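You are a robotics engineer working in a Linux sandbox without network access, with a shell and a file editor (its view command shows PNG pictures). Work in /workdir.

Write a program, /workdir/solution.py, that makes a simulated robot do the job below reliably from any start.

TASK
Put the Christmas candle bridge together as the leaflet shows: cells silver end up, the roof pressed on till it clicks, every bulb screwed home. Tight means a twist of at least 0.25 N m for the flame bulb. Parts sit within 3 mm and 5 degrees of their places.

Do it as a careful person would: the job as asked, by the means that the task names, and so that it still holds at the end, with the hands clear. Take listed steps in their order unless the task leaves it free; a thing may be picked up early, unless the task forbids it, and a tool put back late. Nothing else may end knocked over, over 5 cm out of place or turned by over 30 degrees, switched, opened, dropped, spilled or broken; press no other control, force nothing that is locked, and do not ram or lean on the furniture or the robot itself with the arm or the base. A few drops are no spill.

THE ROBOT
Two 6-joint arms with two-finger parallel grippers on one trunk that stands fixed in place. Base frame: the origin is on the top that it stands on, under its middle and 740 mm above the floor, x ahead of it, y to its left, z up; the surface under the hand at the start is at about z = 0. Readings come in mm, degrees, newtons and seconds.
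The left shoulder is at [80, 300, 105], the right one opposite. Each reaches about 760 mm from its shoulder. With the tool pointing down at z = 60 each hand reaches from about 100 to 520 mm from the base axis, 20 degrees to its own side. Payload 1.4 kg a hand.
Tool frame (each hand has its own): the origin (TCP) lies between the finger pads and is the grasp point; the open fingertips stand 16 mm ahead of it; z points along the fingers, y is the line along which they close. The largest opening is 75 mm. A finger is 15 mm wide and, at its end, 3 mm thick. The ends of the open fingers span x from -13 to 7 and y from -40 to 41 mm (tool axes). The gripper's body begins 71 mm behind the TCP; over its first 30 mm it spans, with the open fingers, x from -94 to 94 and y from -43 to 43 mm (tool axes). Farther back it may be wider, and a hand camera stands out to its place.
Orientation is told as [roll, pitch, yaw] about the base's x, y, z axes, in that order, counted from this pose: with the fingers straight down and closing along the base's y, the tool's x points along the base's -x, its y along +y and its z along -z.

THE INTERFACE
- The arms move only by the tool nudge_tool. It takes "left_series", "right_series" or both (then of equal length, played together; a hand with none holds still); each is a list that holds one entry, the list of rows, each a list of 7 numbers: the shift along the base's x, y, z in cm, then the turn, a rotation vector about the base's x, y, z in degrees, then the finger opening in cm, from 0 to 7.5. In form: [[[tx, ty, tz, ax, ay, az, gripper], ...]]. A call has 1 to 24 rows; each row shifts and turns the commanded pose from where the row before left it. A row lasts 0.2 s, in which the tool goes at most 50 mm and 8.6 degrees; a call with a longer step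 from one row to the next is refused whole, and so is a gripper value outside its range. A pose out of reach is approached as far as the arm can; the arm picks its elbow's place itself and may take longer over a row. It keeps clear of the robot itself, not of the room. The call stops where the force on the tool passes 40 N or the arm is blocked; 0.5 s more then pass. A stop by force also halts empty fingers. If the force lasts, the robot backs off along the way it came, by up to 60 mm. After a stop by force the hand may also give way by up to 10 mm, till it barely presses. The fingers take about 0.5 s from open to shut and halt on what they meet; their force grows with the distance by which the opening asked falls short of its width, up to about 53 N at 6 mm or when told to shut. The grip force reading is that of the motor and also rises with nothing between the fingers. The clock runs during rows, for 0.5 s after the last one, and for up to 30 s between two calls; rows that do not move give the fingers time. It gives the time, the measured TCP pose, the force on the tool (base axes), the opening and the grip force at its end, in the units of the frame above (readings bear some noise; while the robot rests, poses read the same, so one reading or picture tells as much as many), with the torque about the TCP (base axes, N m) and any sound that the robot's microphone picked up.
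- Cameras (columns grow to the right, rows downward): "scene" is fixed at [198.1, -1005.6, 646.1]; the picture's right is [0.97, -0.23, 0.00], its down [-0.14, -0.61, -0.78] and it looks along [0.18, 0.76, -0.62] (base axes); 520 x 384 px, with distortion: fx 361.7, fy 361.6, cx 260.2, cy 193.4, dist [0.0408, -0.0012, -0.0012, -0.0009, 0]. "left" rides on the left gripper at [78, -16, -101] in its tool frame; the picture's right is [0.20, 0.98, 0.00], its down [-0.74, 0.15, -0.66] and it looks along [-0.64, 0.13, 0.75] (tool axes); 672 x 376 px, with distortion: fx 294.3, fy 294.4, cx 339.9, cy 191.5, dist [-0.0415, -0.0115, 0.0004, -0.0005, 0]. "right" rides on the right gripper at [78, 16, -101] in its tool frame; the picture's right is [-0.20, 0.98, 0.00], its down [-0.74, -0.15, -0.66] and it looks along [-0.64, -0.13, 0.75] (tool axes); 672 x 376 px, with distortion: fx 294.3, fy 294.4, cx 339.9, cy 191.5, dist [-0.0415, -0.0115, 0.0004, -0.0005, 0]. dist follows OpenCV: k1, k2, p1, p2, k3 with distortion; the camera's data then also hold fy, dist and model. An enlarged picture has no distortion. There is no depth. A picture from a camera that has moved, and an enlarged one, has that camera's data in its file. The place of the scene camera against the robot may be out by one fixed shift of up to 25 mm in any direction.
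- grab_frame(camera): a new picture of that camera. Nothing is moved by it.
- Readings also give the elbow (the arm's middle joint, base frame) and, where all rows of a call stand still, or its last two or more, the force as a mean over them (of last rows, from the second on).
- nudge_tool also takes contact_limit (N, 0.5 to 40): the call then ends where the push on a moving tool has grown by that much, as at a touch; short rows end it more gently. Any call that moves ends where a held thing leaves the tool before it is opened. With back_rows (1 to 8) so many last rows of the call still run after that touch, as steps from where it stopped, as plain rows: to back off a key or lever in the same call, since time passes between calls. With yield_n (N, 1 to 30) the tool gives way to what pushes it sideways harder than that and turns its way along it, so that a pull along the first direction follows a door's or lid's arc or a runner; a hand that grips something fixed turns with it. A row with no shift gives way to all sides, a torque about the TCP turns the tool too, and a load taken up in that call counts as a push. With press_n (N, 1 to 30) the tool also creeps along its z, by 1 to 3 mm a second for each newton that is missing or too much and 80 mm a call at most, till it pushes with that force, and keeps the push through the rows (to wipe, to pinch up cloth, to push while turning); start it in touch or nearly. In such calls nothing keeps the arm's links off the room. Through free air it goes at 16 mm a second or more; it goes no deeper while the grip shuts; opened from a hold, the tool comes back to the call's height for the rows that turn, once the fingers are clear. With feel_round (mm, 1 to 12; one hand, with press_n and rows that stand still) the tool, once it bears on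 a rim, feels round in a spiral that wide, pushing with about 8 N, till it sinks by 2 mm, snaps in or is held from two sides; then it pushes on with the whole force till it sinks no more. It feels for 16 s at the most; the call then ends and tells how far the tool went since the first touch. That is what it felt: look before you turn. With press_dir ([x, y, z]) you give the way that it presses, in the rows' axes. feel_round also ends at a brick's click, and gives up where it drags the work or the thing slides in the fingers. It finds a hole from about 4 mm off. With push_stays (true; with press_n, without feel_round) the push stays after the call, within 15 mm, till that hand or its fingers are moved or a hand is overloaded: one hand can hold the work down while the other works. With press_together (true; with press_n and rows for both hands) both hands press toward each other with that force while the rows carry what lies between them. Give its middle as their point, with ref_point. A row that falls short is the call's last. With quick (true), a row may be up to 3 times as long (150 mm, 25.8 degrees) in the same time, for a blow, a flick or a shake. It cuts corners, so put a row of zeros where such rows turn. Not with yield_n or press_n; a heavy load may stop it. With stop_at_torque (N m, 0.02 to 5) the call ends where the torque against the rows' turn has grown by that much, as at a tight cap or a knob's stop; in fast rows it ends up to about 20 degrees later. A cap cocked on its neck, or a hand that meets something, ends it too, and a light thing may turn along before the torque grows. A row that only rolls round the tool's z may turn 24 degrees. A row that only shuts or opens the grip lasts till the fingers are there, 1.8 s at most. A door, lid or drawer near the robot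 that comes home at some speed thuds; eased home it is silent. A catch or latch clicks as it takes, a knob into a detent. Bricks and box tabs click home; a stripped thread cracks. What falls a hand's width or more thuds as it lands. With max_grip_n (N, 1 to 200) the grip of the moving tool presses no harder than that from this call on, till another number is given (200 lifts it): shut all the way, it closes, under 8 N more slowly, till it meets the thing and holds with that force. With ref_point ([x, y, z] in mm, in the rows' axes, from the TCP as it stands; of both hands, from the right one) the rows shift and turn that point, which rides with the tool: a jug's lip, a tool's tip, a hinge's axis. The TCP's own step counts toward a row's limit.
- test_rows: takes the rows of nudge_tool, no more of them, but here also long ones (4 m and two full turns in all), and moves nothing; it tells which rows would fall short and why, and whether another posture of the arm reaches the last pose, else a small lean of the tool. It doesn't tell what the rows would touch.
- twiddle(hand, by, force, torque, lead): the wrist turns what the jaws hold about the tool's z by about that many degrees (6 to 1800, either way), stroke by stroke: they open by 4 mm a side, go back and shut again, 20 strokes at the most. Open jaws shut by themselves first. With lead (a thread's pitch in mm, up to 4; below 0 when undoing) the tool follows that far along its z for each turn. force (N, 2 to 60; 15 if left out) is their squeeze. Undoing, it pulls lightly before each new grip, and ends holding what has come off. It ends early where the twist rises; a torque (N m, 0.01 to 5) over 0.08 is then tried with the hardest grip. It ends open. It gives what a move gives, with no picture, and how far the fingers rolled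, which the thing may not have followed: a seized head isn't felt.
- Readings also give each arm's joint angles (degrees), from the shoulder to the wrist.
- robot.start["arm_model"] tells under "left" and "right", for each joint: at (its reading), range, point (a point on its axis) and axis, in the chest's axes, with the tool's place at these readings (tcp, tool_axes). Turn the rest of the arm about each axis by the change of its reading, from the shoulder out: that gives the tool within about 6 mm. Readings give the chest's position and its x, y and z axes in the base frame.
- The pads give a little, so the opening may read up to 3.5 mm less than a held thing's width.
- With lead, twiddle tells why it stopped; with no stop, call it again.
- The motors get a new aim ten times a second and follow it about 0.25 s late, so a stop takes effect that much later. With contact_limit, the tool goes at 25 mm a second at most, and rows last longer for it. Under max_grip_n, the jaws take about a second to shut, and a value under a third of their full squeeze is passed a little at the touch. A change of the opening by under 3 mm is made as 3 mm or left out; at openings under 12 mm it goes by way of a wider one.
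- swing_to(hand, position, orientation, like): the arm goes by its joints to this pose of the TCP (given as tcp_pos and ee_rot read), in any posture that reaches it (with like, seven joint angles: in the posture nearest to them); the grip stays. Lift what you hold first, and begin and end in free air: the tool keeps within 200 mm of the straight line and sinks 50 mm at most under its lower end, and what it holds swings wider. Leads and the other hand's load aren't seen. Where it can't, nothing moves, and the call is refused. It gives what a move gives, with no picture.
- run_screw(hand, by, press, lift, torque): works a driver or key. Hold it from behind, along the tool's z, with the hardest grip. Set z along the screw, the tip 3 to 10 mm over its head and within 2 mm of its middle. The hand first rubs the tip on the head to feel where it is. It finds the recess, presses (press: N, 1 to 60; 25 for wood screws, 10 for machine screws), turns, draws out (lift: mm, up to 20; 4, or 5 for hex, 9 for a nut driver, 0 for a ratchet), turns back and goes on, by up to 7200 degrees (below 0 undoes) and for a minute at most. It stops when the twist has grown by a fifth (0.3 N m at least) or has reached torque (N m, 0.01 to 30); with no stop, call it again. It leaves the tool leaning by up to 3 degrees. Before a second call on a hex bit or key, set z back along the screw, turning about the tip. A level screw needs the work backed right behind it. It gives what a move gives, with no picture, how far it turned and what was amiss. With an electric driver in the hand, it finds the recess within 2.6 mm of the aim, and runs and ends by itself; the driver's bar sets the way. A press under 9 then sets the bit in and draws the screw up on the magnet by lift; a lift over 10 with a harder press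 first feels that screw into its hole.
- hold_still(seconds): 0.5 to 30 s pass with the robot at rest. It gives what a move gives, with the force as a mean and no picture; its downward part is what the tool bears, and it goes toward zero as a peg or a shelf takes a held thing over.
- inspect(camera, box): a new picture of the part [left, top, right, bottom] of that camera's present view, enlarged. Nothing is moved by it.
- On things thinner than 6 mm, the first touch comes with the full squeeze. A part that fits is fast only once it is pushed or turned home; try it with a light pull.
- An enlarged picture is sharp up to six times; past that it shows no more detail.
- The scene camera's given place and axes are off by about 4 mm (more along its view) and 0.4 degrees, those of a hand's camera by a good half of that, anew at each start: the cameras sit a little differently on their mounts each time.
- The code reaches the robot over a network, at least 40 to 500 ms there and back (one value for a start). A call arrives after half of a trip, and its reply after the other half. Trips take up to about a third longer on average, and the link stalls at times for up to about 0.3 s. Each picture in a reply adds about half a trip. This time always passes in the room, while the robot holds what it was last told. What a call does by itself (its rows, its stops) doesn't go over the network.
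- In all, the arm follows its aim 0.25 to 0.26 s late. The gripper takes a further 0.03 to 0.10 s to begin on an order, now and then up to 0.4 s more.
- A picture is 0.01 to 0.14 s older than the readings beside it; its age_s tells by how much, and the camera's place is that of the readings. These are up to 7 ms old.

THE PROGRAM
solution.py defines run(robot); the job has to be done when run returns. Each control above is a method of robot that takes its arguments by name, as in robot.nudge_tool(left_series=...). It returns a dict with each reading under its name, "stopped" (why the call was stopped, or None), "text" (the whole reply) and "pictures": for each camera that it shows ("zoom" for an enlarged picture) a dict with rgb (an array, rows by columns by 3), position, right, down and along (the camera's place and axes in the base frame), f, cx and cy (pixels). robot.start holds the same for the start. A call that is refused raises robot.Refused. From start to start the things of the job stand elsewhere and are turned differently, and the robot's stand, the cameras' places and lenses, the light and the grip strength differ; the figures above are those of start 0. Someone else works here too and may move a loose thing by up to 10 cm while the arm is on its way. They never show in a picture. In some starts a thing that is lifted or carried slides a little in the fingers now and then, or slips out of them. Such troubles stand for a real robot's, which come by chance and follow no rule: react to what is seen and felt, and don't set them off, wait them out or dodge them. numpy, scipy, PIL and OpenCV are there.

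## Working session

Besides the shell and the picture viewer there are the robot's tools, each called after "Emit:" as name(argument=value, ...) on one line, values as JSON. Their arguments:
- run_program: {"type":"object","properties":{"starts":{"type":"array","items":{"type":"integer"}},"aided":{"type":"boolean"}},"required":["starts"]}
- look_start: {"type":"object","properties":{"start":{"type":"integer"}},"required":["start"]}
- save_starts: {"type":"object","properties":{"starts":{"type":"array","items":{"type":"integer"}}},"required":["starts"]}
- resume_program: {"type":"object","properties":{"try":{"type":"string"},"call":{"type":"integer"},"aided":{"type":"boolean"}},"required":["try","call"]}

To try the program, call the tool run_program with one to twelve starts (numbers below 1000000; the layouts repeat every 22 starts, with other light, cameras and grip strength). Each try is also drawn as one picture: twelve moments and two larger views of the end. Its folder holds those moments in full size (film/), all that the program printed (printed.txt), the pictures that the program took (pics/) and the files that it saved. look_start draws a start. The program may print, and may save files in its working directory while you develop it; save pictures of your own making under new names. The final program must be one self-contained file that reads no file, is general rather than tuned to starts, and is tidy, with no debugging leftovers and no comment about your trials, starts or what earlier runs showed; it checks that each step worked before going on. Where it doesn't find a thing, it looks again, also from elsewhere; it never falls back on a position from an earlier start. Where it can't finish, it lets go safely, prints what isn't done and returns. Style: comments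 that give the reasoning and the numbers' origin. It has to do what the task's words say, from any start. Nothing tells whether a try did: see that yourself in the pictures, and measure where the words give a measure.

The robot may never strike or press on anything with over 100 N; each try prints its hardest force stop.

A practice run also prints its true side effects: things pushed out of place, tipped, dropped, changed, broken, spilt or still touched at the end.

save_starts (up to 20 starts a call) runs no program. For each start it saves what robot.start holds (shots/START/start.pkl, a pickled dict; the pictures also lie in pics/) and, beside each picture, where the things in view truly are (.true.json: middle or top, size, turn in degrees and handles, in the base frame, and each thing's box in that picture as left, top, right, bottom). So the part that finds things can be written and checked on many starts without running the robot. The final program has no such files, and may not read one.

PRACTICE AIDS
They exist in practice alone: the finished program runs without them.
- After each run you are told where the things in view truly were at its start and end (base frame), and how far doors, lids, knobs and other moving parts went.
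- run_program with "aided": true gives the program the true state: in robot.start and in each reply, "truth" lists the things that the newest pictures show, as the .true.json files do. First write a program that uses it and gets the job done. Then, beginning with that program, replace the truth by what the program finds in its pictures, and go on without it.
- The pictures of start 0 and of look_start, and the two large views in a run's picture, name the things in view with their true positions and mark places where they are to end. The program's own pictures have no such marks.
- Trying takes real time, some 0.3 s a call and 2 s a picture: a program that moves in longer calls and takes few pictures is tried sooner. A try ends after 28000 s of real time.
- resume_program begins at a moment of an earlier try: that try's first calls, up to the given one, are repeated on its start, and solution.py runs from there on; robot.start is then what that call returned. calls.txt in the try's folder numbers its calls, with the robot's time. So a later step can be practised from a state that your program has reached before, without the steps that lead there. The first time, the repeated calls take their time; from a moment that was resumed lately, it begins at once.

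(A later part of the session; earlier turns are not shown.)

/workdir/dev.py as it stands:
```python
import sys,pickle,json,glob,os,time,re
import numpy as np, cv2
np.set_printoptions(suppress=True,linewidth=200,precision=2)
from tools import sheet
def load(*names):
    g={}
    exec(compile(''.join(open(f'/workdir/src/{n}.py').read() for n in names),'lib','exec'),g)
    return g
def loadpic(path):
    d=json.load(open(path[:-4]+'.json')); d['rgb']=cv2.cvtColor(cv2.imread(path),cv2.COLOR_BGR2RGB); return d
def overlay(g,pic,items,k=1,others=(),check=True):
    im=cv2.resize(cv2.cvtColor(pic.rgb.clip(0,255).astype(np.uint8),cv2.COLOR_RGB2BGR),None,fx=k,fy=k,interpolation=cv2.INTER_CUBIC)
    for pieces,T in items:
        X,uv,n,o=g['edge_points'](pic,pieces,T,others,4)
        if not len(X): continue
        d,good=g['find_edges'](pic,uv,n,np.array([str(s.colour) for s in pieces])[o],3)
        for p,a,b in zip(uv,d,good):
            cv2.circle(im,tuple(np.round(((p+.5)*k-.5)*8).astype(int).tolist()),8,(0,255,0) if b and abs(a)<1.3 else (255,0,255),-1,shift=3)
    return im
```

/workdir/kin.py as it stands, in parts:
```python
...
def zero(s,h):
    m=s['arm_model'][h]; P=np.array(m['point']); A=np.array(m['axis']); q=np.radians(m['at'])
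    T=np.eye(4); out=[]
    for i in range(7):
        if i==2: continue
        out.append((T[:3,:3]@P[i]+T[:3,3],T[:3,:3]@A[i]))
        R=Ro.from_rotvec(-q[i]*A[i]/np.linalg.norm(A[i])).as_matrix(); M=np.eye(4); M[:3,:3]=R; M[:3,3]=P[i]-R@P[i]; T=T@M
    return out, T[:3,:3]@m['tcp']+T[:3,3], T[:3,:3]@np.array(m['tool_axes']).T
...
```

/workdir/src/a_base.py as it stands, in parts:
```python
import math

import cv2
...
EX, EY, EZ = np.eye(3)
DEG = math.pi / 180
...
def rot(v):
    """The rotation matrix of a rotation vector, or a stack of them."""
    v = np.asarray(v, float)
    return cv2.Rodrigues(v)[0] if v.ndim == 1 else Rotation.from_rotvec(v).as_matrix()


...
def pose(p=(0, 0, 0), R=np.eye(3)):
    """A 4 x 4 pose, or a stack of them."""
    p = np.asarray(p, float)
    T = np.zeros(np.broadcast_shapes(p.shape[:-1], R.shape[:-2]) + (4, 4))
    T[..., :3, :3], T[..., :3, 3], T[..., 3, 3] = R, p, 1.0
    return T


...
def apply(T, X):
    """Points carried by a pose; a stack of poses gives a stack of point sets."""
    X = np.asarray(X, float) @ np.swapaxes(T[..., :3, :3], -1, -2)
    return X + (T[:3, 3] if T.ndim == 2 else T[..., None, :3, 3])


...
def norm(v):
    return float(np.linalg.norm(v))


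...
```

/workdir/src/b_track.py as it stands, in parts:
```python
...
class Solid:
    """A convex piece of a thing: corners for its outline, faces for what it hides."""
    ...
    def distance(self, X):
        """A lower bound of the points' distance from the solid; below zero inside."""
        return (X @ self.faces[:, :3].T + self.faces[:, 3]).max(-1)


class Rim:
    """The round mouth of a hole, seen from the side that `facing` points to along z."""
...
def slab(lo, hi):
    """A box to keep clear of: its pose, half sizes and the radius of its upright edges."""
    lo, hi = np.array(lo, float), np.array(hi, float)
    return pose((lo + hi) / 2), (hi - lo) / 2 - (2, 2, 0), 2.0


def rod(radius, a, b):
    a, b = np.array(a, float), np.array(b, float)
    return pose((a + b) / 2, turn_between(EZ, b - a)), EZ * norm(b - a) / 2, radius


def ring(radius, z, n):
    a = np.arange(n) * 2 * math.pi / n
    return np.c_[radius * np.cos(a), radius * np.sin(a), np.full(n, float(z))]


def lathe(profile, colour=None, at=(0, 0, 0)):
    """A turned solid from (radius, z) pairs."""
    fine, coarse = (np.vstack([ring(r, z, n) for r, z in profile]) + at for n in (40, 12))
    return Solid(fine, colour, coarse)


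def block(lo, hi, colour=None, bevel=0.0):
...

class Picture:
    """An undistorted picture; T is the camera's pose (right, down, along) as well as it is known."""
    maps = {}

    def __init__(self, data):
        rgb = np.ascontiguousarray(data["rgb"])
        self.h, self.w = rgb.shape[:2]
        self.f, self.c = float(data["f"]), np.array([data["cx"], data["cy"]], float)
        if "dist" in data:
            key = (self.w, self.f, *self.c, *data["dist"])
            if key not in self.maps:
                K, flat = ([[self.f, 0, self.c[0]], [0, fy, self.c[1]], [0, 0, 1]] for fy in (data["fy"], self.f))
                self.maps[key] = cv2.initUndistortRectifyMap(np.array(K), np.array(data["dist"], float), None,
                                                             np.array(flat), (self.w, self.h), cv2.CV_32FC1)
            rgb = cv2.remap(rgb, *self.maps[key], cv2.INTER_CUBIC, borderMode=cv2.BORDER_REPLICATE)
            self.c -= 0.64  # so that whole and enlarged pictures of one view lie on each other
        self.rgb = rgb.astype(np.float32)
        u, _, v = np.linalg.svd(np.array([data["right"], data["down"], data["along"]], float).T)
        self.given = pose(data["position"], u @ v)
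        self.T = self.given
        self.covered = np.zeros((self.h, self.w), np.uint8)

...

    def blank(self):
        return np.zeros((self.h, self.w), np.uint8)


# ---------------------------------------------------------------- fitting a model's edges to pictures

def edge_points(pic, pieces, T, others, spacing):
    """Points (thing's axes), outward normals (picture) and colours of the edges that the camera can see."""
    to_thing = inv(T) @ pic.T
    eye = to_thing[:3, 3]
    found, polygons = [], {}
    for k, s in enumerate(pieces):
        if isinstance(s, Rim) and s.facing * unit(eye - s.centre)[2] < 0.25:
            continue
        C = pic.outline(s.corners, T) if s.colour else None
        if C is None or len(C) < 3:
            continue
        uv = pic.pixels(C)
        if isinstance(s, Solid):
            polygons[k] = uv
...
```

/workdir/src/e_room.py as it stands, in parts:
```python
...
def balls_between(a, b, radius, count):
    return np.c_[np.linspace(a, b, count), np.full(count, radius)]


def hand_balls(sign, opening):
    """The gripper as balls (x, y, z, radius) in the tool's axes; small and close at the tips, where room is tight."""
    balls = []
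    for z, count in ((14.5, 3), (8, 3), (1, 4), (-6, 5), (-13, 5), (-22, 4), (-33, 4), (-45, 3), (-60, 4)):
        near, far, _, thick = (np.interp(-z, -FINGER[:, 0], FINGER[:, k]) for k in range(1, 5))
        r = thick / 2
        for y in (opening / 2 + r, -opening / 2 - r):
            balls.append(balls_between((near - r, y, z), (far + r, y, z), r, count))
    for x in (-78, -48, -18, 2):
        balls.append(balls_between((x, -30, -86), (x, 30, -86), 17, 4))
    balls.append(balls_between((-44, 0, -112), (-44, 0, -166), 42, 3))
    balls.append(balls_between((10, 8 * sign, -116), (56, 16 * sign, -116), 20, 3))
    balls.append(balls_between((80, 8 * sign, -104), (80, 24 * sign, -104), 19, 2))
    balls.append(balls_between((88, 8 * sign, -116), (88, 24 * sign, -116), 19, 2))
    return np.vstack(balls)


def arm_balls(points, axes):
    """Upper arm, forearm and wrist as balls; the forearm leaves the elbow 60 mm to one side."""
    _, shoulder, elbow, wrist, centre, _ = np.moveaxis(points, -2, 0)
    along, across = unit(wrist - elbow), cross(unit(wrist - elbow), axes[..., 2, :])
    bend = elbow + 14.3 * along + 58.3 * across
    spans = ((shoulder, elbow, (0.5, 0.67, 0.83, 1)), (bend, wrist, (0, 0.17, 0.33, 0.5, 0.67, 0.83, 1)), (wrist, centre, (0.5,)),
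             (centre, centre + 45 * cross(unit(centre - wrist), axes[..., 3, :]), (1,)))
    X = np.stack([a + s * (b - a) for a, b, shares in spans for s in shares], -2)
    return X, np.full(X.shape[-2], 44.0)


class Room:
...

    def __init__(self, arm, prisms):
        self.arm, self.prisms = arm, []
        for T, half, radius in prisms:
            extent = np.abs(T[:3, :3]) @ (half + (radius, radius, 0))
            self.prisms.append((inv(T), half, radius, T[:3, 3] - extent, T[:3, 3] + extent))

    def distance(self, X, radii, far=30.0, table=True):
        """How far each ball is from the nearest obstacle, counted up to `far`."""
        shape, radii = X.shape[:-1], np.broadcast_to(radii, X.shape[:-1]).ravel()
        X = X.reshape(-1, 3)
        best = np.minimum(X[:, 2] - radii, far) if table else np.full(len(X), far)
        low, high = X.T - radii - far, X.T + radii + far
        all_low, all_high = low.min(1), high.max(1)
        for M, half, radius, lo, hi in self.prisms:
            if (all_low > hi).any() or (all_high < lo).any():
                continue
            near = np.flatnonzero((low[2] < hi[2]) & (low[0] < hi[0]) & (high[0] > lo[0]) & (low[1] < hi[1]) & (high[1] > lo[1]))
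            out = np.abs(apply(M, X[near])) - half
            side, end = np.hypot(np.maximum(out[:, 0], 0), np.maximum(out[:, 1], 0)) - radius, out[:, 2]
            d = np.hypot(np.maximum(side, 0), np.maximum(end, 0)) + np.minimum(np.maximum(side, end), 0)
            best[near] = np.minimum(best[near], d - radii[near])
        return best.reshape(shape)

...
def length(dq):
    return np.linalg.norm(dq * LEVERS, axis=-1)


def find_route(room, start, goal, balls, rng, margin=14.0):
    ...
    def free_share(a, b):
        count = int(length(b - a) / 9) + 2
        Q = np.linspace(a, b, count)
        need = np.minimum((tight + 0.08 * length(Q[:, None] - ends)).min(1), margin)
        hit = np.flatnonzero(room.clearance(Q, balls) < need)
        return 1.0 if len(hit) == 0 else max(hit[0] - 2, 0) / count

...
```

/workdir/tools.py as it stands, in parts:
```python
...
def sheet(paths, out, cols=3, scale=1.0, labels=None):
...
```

```bash
cd /workdir && cat > src/c_things.py <<'EOF'


# ---------------------------------------------------------------- the things (sizes fitted to enlarged pictures, mm)

class Kind:
    """A kind of thing, with its origin in the middle of its foot and z up its axis.

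    pieces are what it shows, prisms what it takes up, and shade its colour class. Each rest is a way that it can lie
    on the table: a pose, and the turn about the upright after which it looks the same again (0: it is round)."""

    def __init__(self, name, count, shade, pieces, prisms, rests, width=0.0):
        self.name, self.count, self.shade, self.pieces, self.prisms = name, count, shade, pieces, prisms
        self.rests, self.width = rests, width
        corners = np.vstack([s.corners for s in pieces])
        self.low, self.high = corners.min(0), corners.max(0)
        self.centre, self.radius = (self.low + self.high) / 2, norm(self.high - self.low) / 2
        rng, body = np.random.default_rng(0), pieces[0]
        a, b = body.corners[rng.integers(len(body.corners), size=(2, 48))]
        self.inside = body.centre + 0.85 * (a + rng.random((48, 1)) * (b - a) - body.centre)

    def balls_at(self, T):
        """Balls that fill it out when it is carried at the pose T."""
        size = self.high - self.low
        r = size.min() / 2
        counts = np.ceil((size - 2 * r) / r - 0.1).astype(int) + 1
        X = np.stack(np.meshgrid(*map(np.linspace, self.low + r, self.high - r, counts)), -1).reshape(-1, 3)
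        if self.rests[0][1] == 0 and size[0] > size[2]:
            X = ring(size[0] / 2 - r, r, 12)
        return np.c_[apply(T, X), np.full(len(X), r * 1.1)]


def lying(radius):
    return pose((0, 0, radius), rot(EY * math.pi / 2))


def holder(name, half, height, more, prisms=()):
    lo, hi = (-half[0], -half[1], 0), (*half, height)
    return Kind(name, 1, "wood", [block(lo, hi, "wood", 1), *more], [slab(lo, hi), *prisms], [(pose(), math.pi)])


# The bridge's axes: origin on the table under the middle post, x away from the cottage, y along the row.
STEPS = [np.array([0.0, 72.0 * k, 86.9 - 24.0 * abs(k)]) for k in range(-2, 3)]
POST, PLATE_TOP, EAVES, LIP = 65.9, 16.7, 44.3, 50.9
COTTAGE = np.array([-69.8, 0, 0])
CELL_HOLES = [COTTAGE + (0, y, LIP) for y in (-16, 16)]

RED_PARTS = [block((-97, -189, 0), (29, 189, PLATE_TOP), "red", 1.5)] + [
    block((-23.3, y - 35.4, 13), (23.3, y + 35.4, z), "red", 1.5) for _, y, z in STEPS]
WHITE_PARTS = [block(COTTAGE + (-20.8, -33.9, PLATE_TOP), COTTAGE + (20.8, 33.9, EAVES), "white"),
               block(COTTAGE + (-17.4, -30.2, EAVES), COTTAGE + (17.4, 30.2, LIP), "white")]
BRIDGE = Kind("bridge", 1, "red",
              RED_PARTS + WHITE_PARTS + [lathe([(7, 0), (7, POST)], "dark", s) for s in STEPS]
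              + [Rim(s + EZ * POST, 5.5, "dark") for s in STEPS] + [Rim(c, 7.6, "dark") for c in CELL_HOLES],
              [slab(s.corners.min(0), s.corners.max(0)) for s in RED_PARTS + WHITE_PARTS]
              + [rod(7, s, s + EZ * POST) for s in STEPS], [(pose(), 2 * math.pi)])

CELL = Kind("cell", 2, "green", [lathe([(6.75, 0), (6.75, 33.4)], "green"), lathe([(6.95, 33.4), (6.95, 48.3)], "silver")],
            [rod(7, (0, 0, 0), (0, 0, 50))], [(pose(), 0), (lying(7), 2 * math.pi)], 14)
ROOF = Kind("roof", 1, "dark",
            [Solid([(x, y, z) for x, z in ((-21.2, 0), (21.2, 0), (-21.2, 24.3), (21.2, 24.3), (0, 40.7))
                    for y in (-34.2, 34.2)], "dark")],
            [slab((-21.2, -34.2, 0), (21.2, 34.2, 29)), slab((-13, -34.2, 0), (13, 34.2, 41))], [(pose(), math.pi)], 42)
DISH = Kind("dish", 5, "gold", [lathe([(20.65, 0), (20.65, 10.8)], "yellow")], [rod(21, (0, 0, 0), (0, 0, 12))],
            [(pose(), 0)], 42)
SLEEVE = Kind("sleeve", 5, "white",
              [lathe([(10.8, 0), (10.8, 61.2)], "white"), Rim((0, 0, 61.2), 7.7, "dark"), Rim((0, 0, 0), 7.7, "dark", -1)],
              [rod(11, (0, 0, 0), (0, 0, 62))], [(pose(), 0), (lying(11), math.pi)], 22)
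BULB = Kind("bulb", 5, "gold",
            [lathe([(7.3, 9.6), (9.7, 13.8), (10.3, 20), (10.3, 27.7), (7.8, 37.6), (1.3, 54)], "yellow"),
             lathe([(4.4, 0.5), (4.4, 9.6)])],
            [rod(4.5, (0, 0, 0), (0, 0, 54)), rod(10.4, (0, 0, 10), (0, 0, 33)), rod(8.5, (0, 0, 33), (0, 0, 44))],
            [(lying(10.3), 2 * math.pi), (pose((0, 0, 9)), 0)], 21)
PARTS = (CELL, ROOF, DISH, SLEEVE, BULB)

ROW = 47.8 * np.arange(-2, 3)
HOLDERS = (holder("bulb strip", (22, 125.3), 17.8, [Rim((0, y, 17.8), 4.9, "dark") for y in ROW]),
           holder("peg strip", (21.4, 119.2), 11.8, [lathe([(6.4, 11.8), (6.4, 33.1)], "wood", (0, y, 0)) for y in ROW],
                  [rod(6.5, (0, y, 0), (0, y, 33.5)) for y in ROW]),
           holder("cell block", (19.9, 52.2), 22.1, [Rim((0, y, 22.1), 7.7, "dark") for y in (-20, 20)]))

# The leaflet stands like a tent; its origin is in the middle of the front edge. Sizes include 8 mm to spare.
LEAFLET = Kind("leaflet", 1, "white", [Solid([(x, y, z) for x, z in ((-8, 0), (148, 273), (160, 273), (260, 0))
                                             for y in (-221, 221)])],
               [(pose((0, 0, 0), rot(EY * 30 * DEG)) @ T, half, r) for T, half, r in [slab((-7, -221, -10), (60, 221, 312))]]
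               + [slab((120, -221, 0), (260, 221, 200))], [(pose(), 2 * math.pi)])
TABLE = np.array([(-470, -690), (350, 690)])  # in the bridge's axes; a wall stands behind its far edge

# A finger's sections: z, the x of its two edges, and the y of its two faces counted from the pad.
FINGER = np.array([(16, 6.5, -5.6, -0.1, 2.9), (-10.1, 7, -27.3, 0.5, 6.8), (-53.9, 8, -55.3, 2.8, 24), (-70, 8.4, -72, 2, 24)])
CARRIAGE = [block((-94, -46, -100), (16, 46, -66))]


def fingers(opening):
    pieces = []
    for side in (-1, 1):
        cuts = [[(x, side * (opening / 2 + y), z) for x in (near, far) for y in (inner, outer)]
                for z, near, far, inner, outer in FINGER]
        pieces += [Solid(cuts[0] + cuts[1], "dark"), Solid(cuts[1] + cuts[2] + cuts[3], "dark")]
    return pieces
EOF
python3 - <<'EOF'
t=open('/workdir/src/e_room.py').read()
i=t.index('def hand_balls'); j=t.index('def arm_balls')
t=t[:i]+'''def hand_balls(sign, opening):
    """The gripper as balls (x, y, z, radius) in the tool's axes; small and close at the tips, where room is tight."""
    balls = []
    for z, count in ((14.5, 3), (8, 3), (1, 4), (-6, 5), (-13, 5), (-22, 5), (-33, 4), (-45, 4), (-58, 4)):
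        r = np.interp(-z, -FINGER[:, 0], FINGER[:, 4]) / 2
        far = max(-7 - 0.8 * (16 - z), -30) - 1.3 * max(-13 - z, 0)
        for y in (opening / 2 + r, -opening / 2 - r):
            balls.append(balls_between((7 - r, y, z), (far + r, y, z), r, count))
    for x in (-78, -52, -26, -2):
        balls.append(balls_between((x, -30, -85), (x, 30, -85), 15, 4))
    balls.append(balls_between((-44, 0, -112), (-44, 0, -166), 38, 3))
    balls.append(balls_between((5, 6 * sign, -115), (66, 14 * sign, -112), 10, 4))
    balls.append([(84, 16 * sign, -108, 18)])
    return np.vstack(balls)


'''+t[j:]
t=t.replace("return X, np.full(X.shape[-2], 44.0)","return X, np.array([44.0, 44, 44, 52, 48] + [40] * 8)")
t=t.replace("np.minimum((tight + 0.08 * length(Q[:, None] - ends)).min(1), margin)","np.minimum((tight + 0.12 * length(Q[:, None] - ends)).min(1), margin)")
t=t.replace('''    def __init__(self, arm, prisms):
        self.arm, self.prisms = arm, []''','''    def __init__(self, arm, prisms, floor=0.0):
        self.arm, self.prisms, self.floor = arm, [], floor''').replace("def distance(self, X, radii, far=30.0, table=True):","def distance(self, X, radii, far=30.0):").replace("best = np.minimum(X[:, 2] - radii, far) if table else np.full(len(X), far)","best = np.minimum(X[:, 2] - self.floor - radii, far)")
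open('/workdir/src/e_room.py','w').write(t)

t=open('/workdir/src/b_track.py').read()
t=t.replace('''    def __init__(self, data):
        rgb = np.ascontiguousarray''','''    def __init__(self, data, gains=(1, 1, 1)):
        rgb = np.ascontiguousarray''').replace("self.rgb = rgb.astype(np.float32)","self.rgb = rgb * np.array(gains, np.float32)")
t=t.replace('''    def blank(self):
        return np.zeros((self.h, self.w), np.uint8)
''','''    def blank(self):
        return np.zeros((self.h, self.w), np.uint8)

    def grown(self, mask, by):
        """The mask made wider by so many pixels of a whole picture, or narrower if that is below zero."""
        kernel = cv2.getStructuringElement(cv2.MORPH_ELLIPSE, (2 * round(abs(by) * self.f / HAND_FOCUS) + 1,) * 2)
        return (cv2.dilate if by > 0 else cv2.erode)(mask.astype(np.uint8), kernel)

    @functools.cached_property
    def shades(self):
        """Which pixels have the colour of each kind of thing, after the table's blue was balanced to TABLE_BLUE."""
        r, g, b = np.moveaxis(cv2.GaussianBlur(self.rgb, (0, 0), 0.7) + 4, -1, 0)
        red = np.maximum(g, b) < 0.62 * r
        green = (r < 0.68 * g) & (b < g)
        gold = (b < 0.56 * g) & ~red & (r > 0.85 * g)
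        return dict(red=red, green=green, gold=gold, wood=(b < 0.82 * g) & ~gold & ~red & (r > g),
                    table=(b > 1.25 * r) & ~green & (g > 60), white=(b > 0.87 * r) & (b < 1.17 * r) & (g > 72),
                    dark=(b > r) & (b < 1.32 * r) & (g < 105))
''')
t=t.replace('''class Picture:''','''HAND_FOCUS, TABLE_BLUE = 294.3, np.array([107.0, 130.0, 151.0])


class Picture:''')
open('/workdir/src/b_track.py','w').write(t)
t=open('/workdir/src/a_base.py').read()
t=t.replace("import math\n","import functools\nimport math\n",1)
open('/workdir/src/a_base.py','w').write(t)
EOF
cat > tmp/shade.py <<'EOF'
from dev import *
g=load('a_base','b_track','c_things'); globals().update(g)
def shadeim(p):
    im=np.zeros((p.h,p.w,3),np.uint8)
    for k,c in dict(table=(120,60,0),dark=(255,0,255),white=(255,255,255),wood=(60,130,170),gold=(0,230,255),green=(0,255,0),red=(0,0,200)).items(): im[p.shades[k]]=c
    return im
if __name__=='__main__':
  ims=[]
  for run,idx in (('008_start6',(5,10,14)),('008_start20',(4,9,17))):
    L=pickle.load(open(f'runs/{run}/log.pkl','rb'))['log']
    for i in idx:
        p=Picture(L[i]['pic']); m=(p.rgb[...,2]>1.1*p.rgb[...,0])&(p.rgb[...,1]>60); p=Picture(L[i]['pic'],TABLE_BLUE/np.median(p.rgb[m],0))
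        ims.append(np.vstack([cv2.cvtColor(p.rgb.clip(0,255).astype(np.uint8),cv2.COLOR_RGB2BGR)[:300],shadeim(p)[:300]]))
  sheet(ims,'tmp/a.png',3,.8,labels=['']*9)
EOF
./py tmp/shade.py
```

```text
(no output)
```

View /workdir/tmp/a.png

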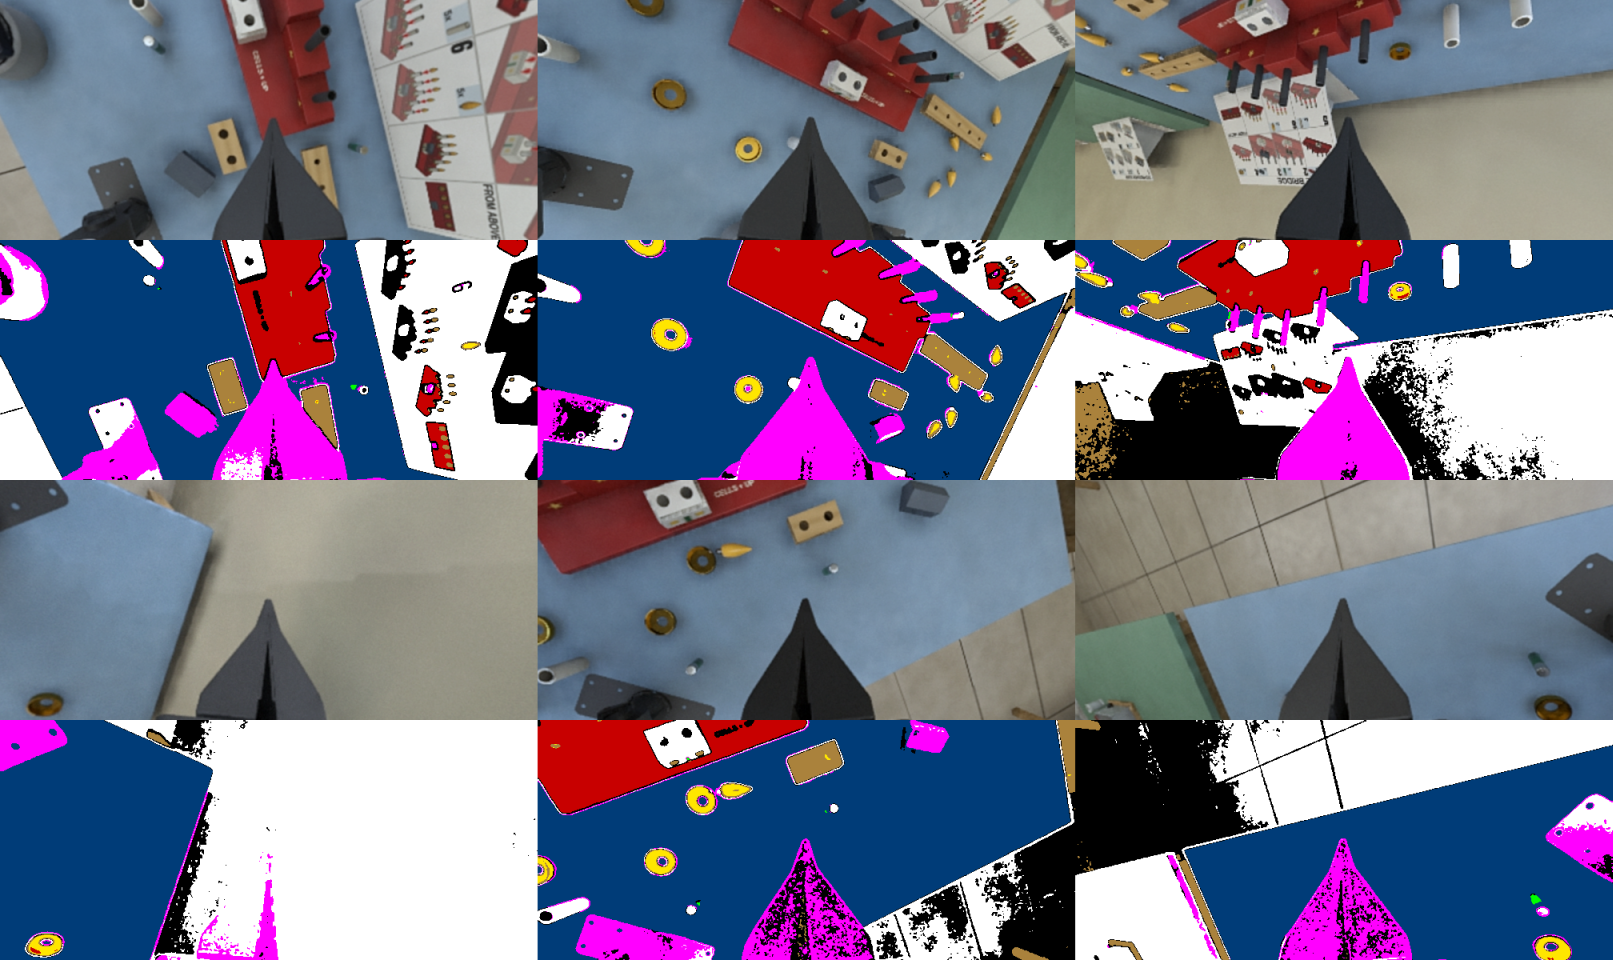

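```bash
cd /workdir; ls; ls src tmp old; wc -l src/*
```

```text
__pycache__
build.sh
dev.py
kin.py
old
pics
py
runs
shapefit.py
shots
solution.py
src
start0
tmp
tools.py
truth.py
old:
a_base.py
b_track.py
c_things.py

src:
a_base.py
b_track.py
c_things.py
d_belief.py
e_room.py
f_move.py

tmp:
a.png
b.png
bridges.pkl
cal1.py
cal2.py
cal3.py
cal4.py
cal5.py
cal6.py
close.py
collect.py
dry.py
ekf1.py
ekf2.py
fing.py
fing2.py
fit0.py
fit16.pkl
fit6.pkl
fit7.pkl
fric.py
fric_a.py
fric_b.py
glob1.py
glob2.py
hold.py
leaf.pkl
leaf.py
obs.pkl
oth.py
parts.py
room.py
shade.py
shapes.pkl
survey.py
t1.py
zchk.py
  178 src/a_base.py
  305 src/b_track.py
   99 src/c_things.py
  143 src/d_belief.py
  132 src/e_room.py
  127 src/f_move.py
  984 total
```

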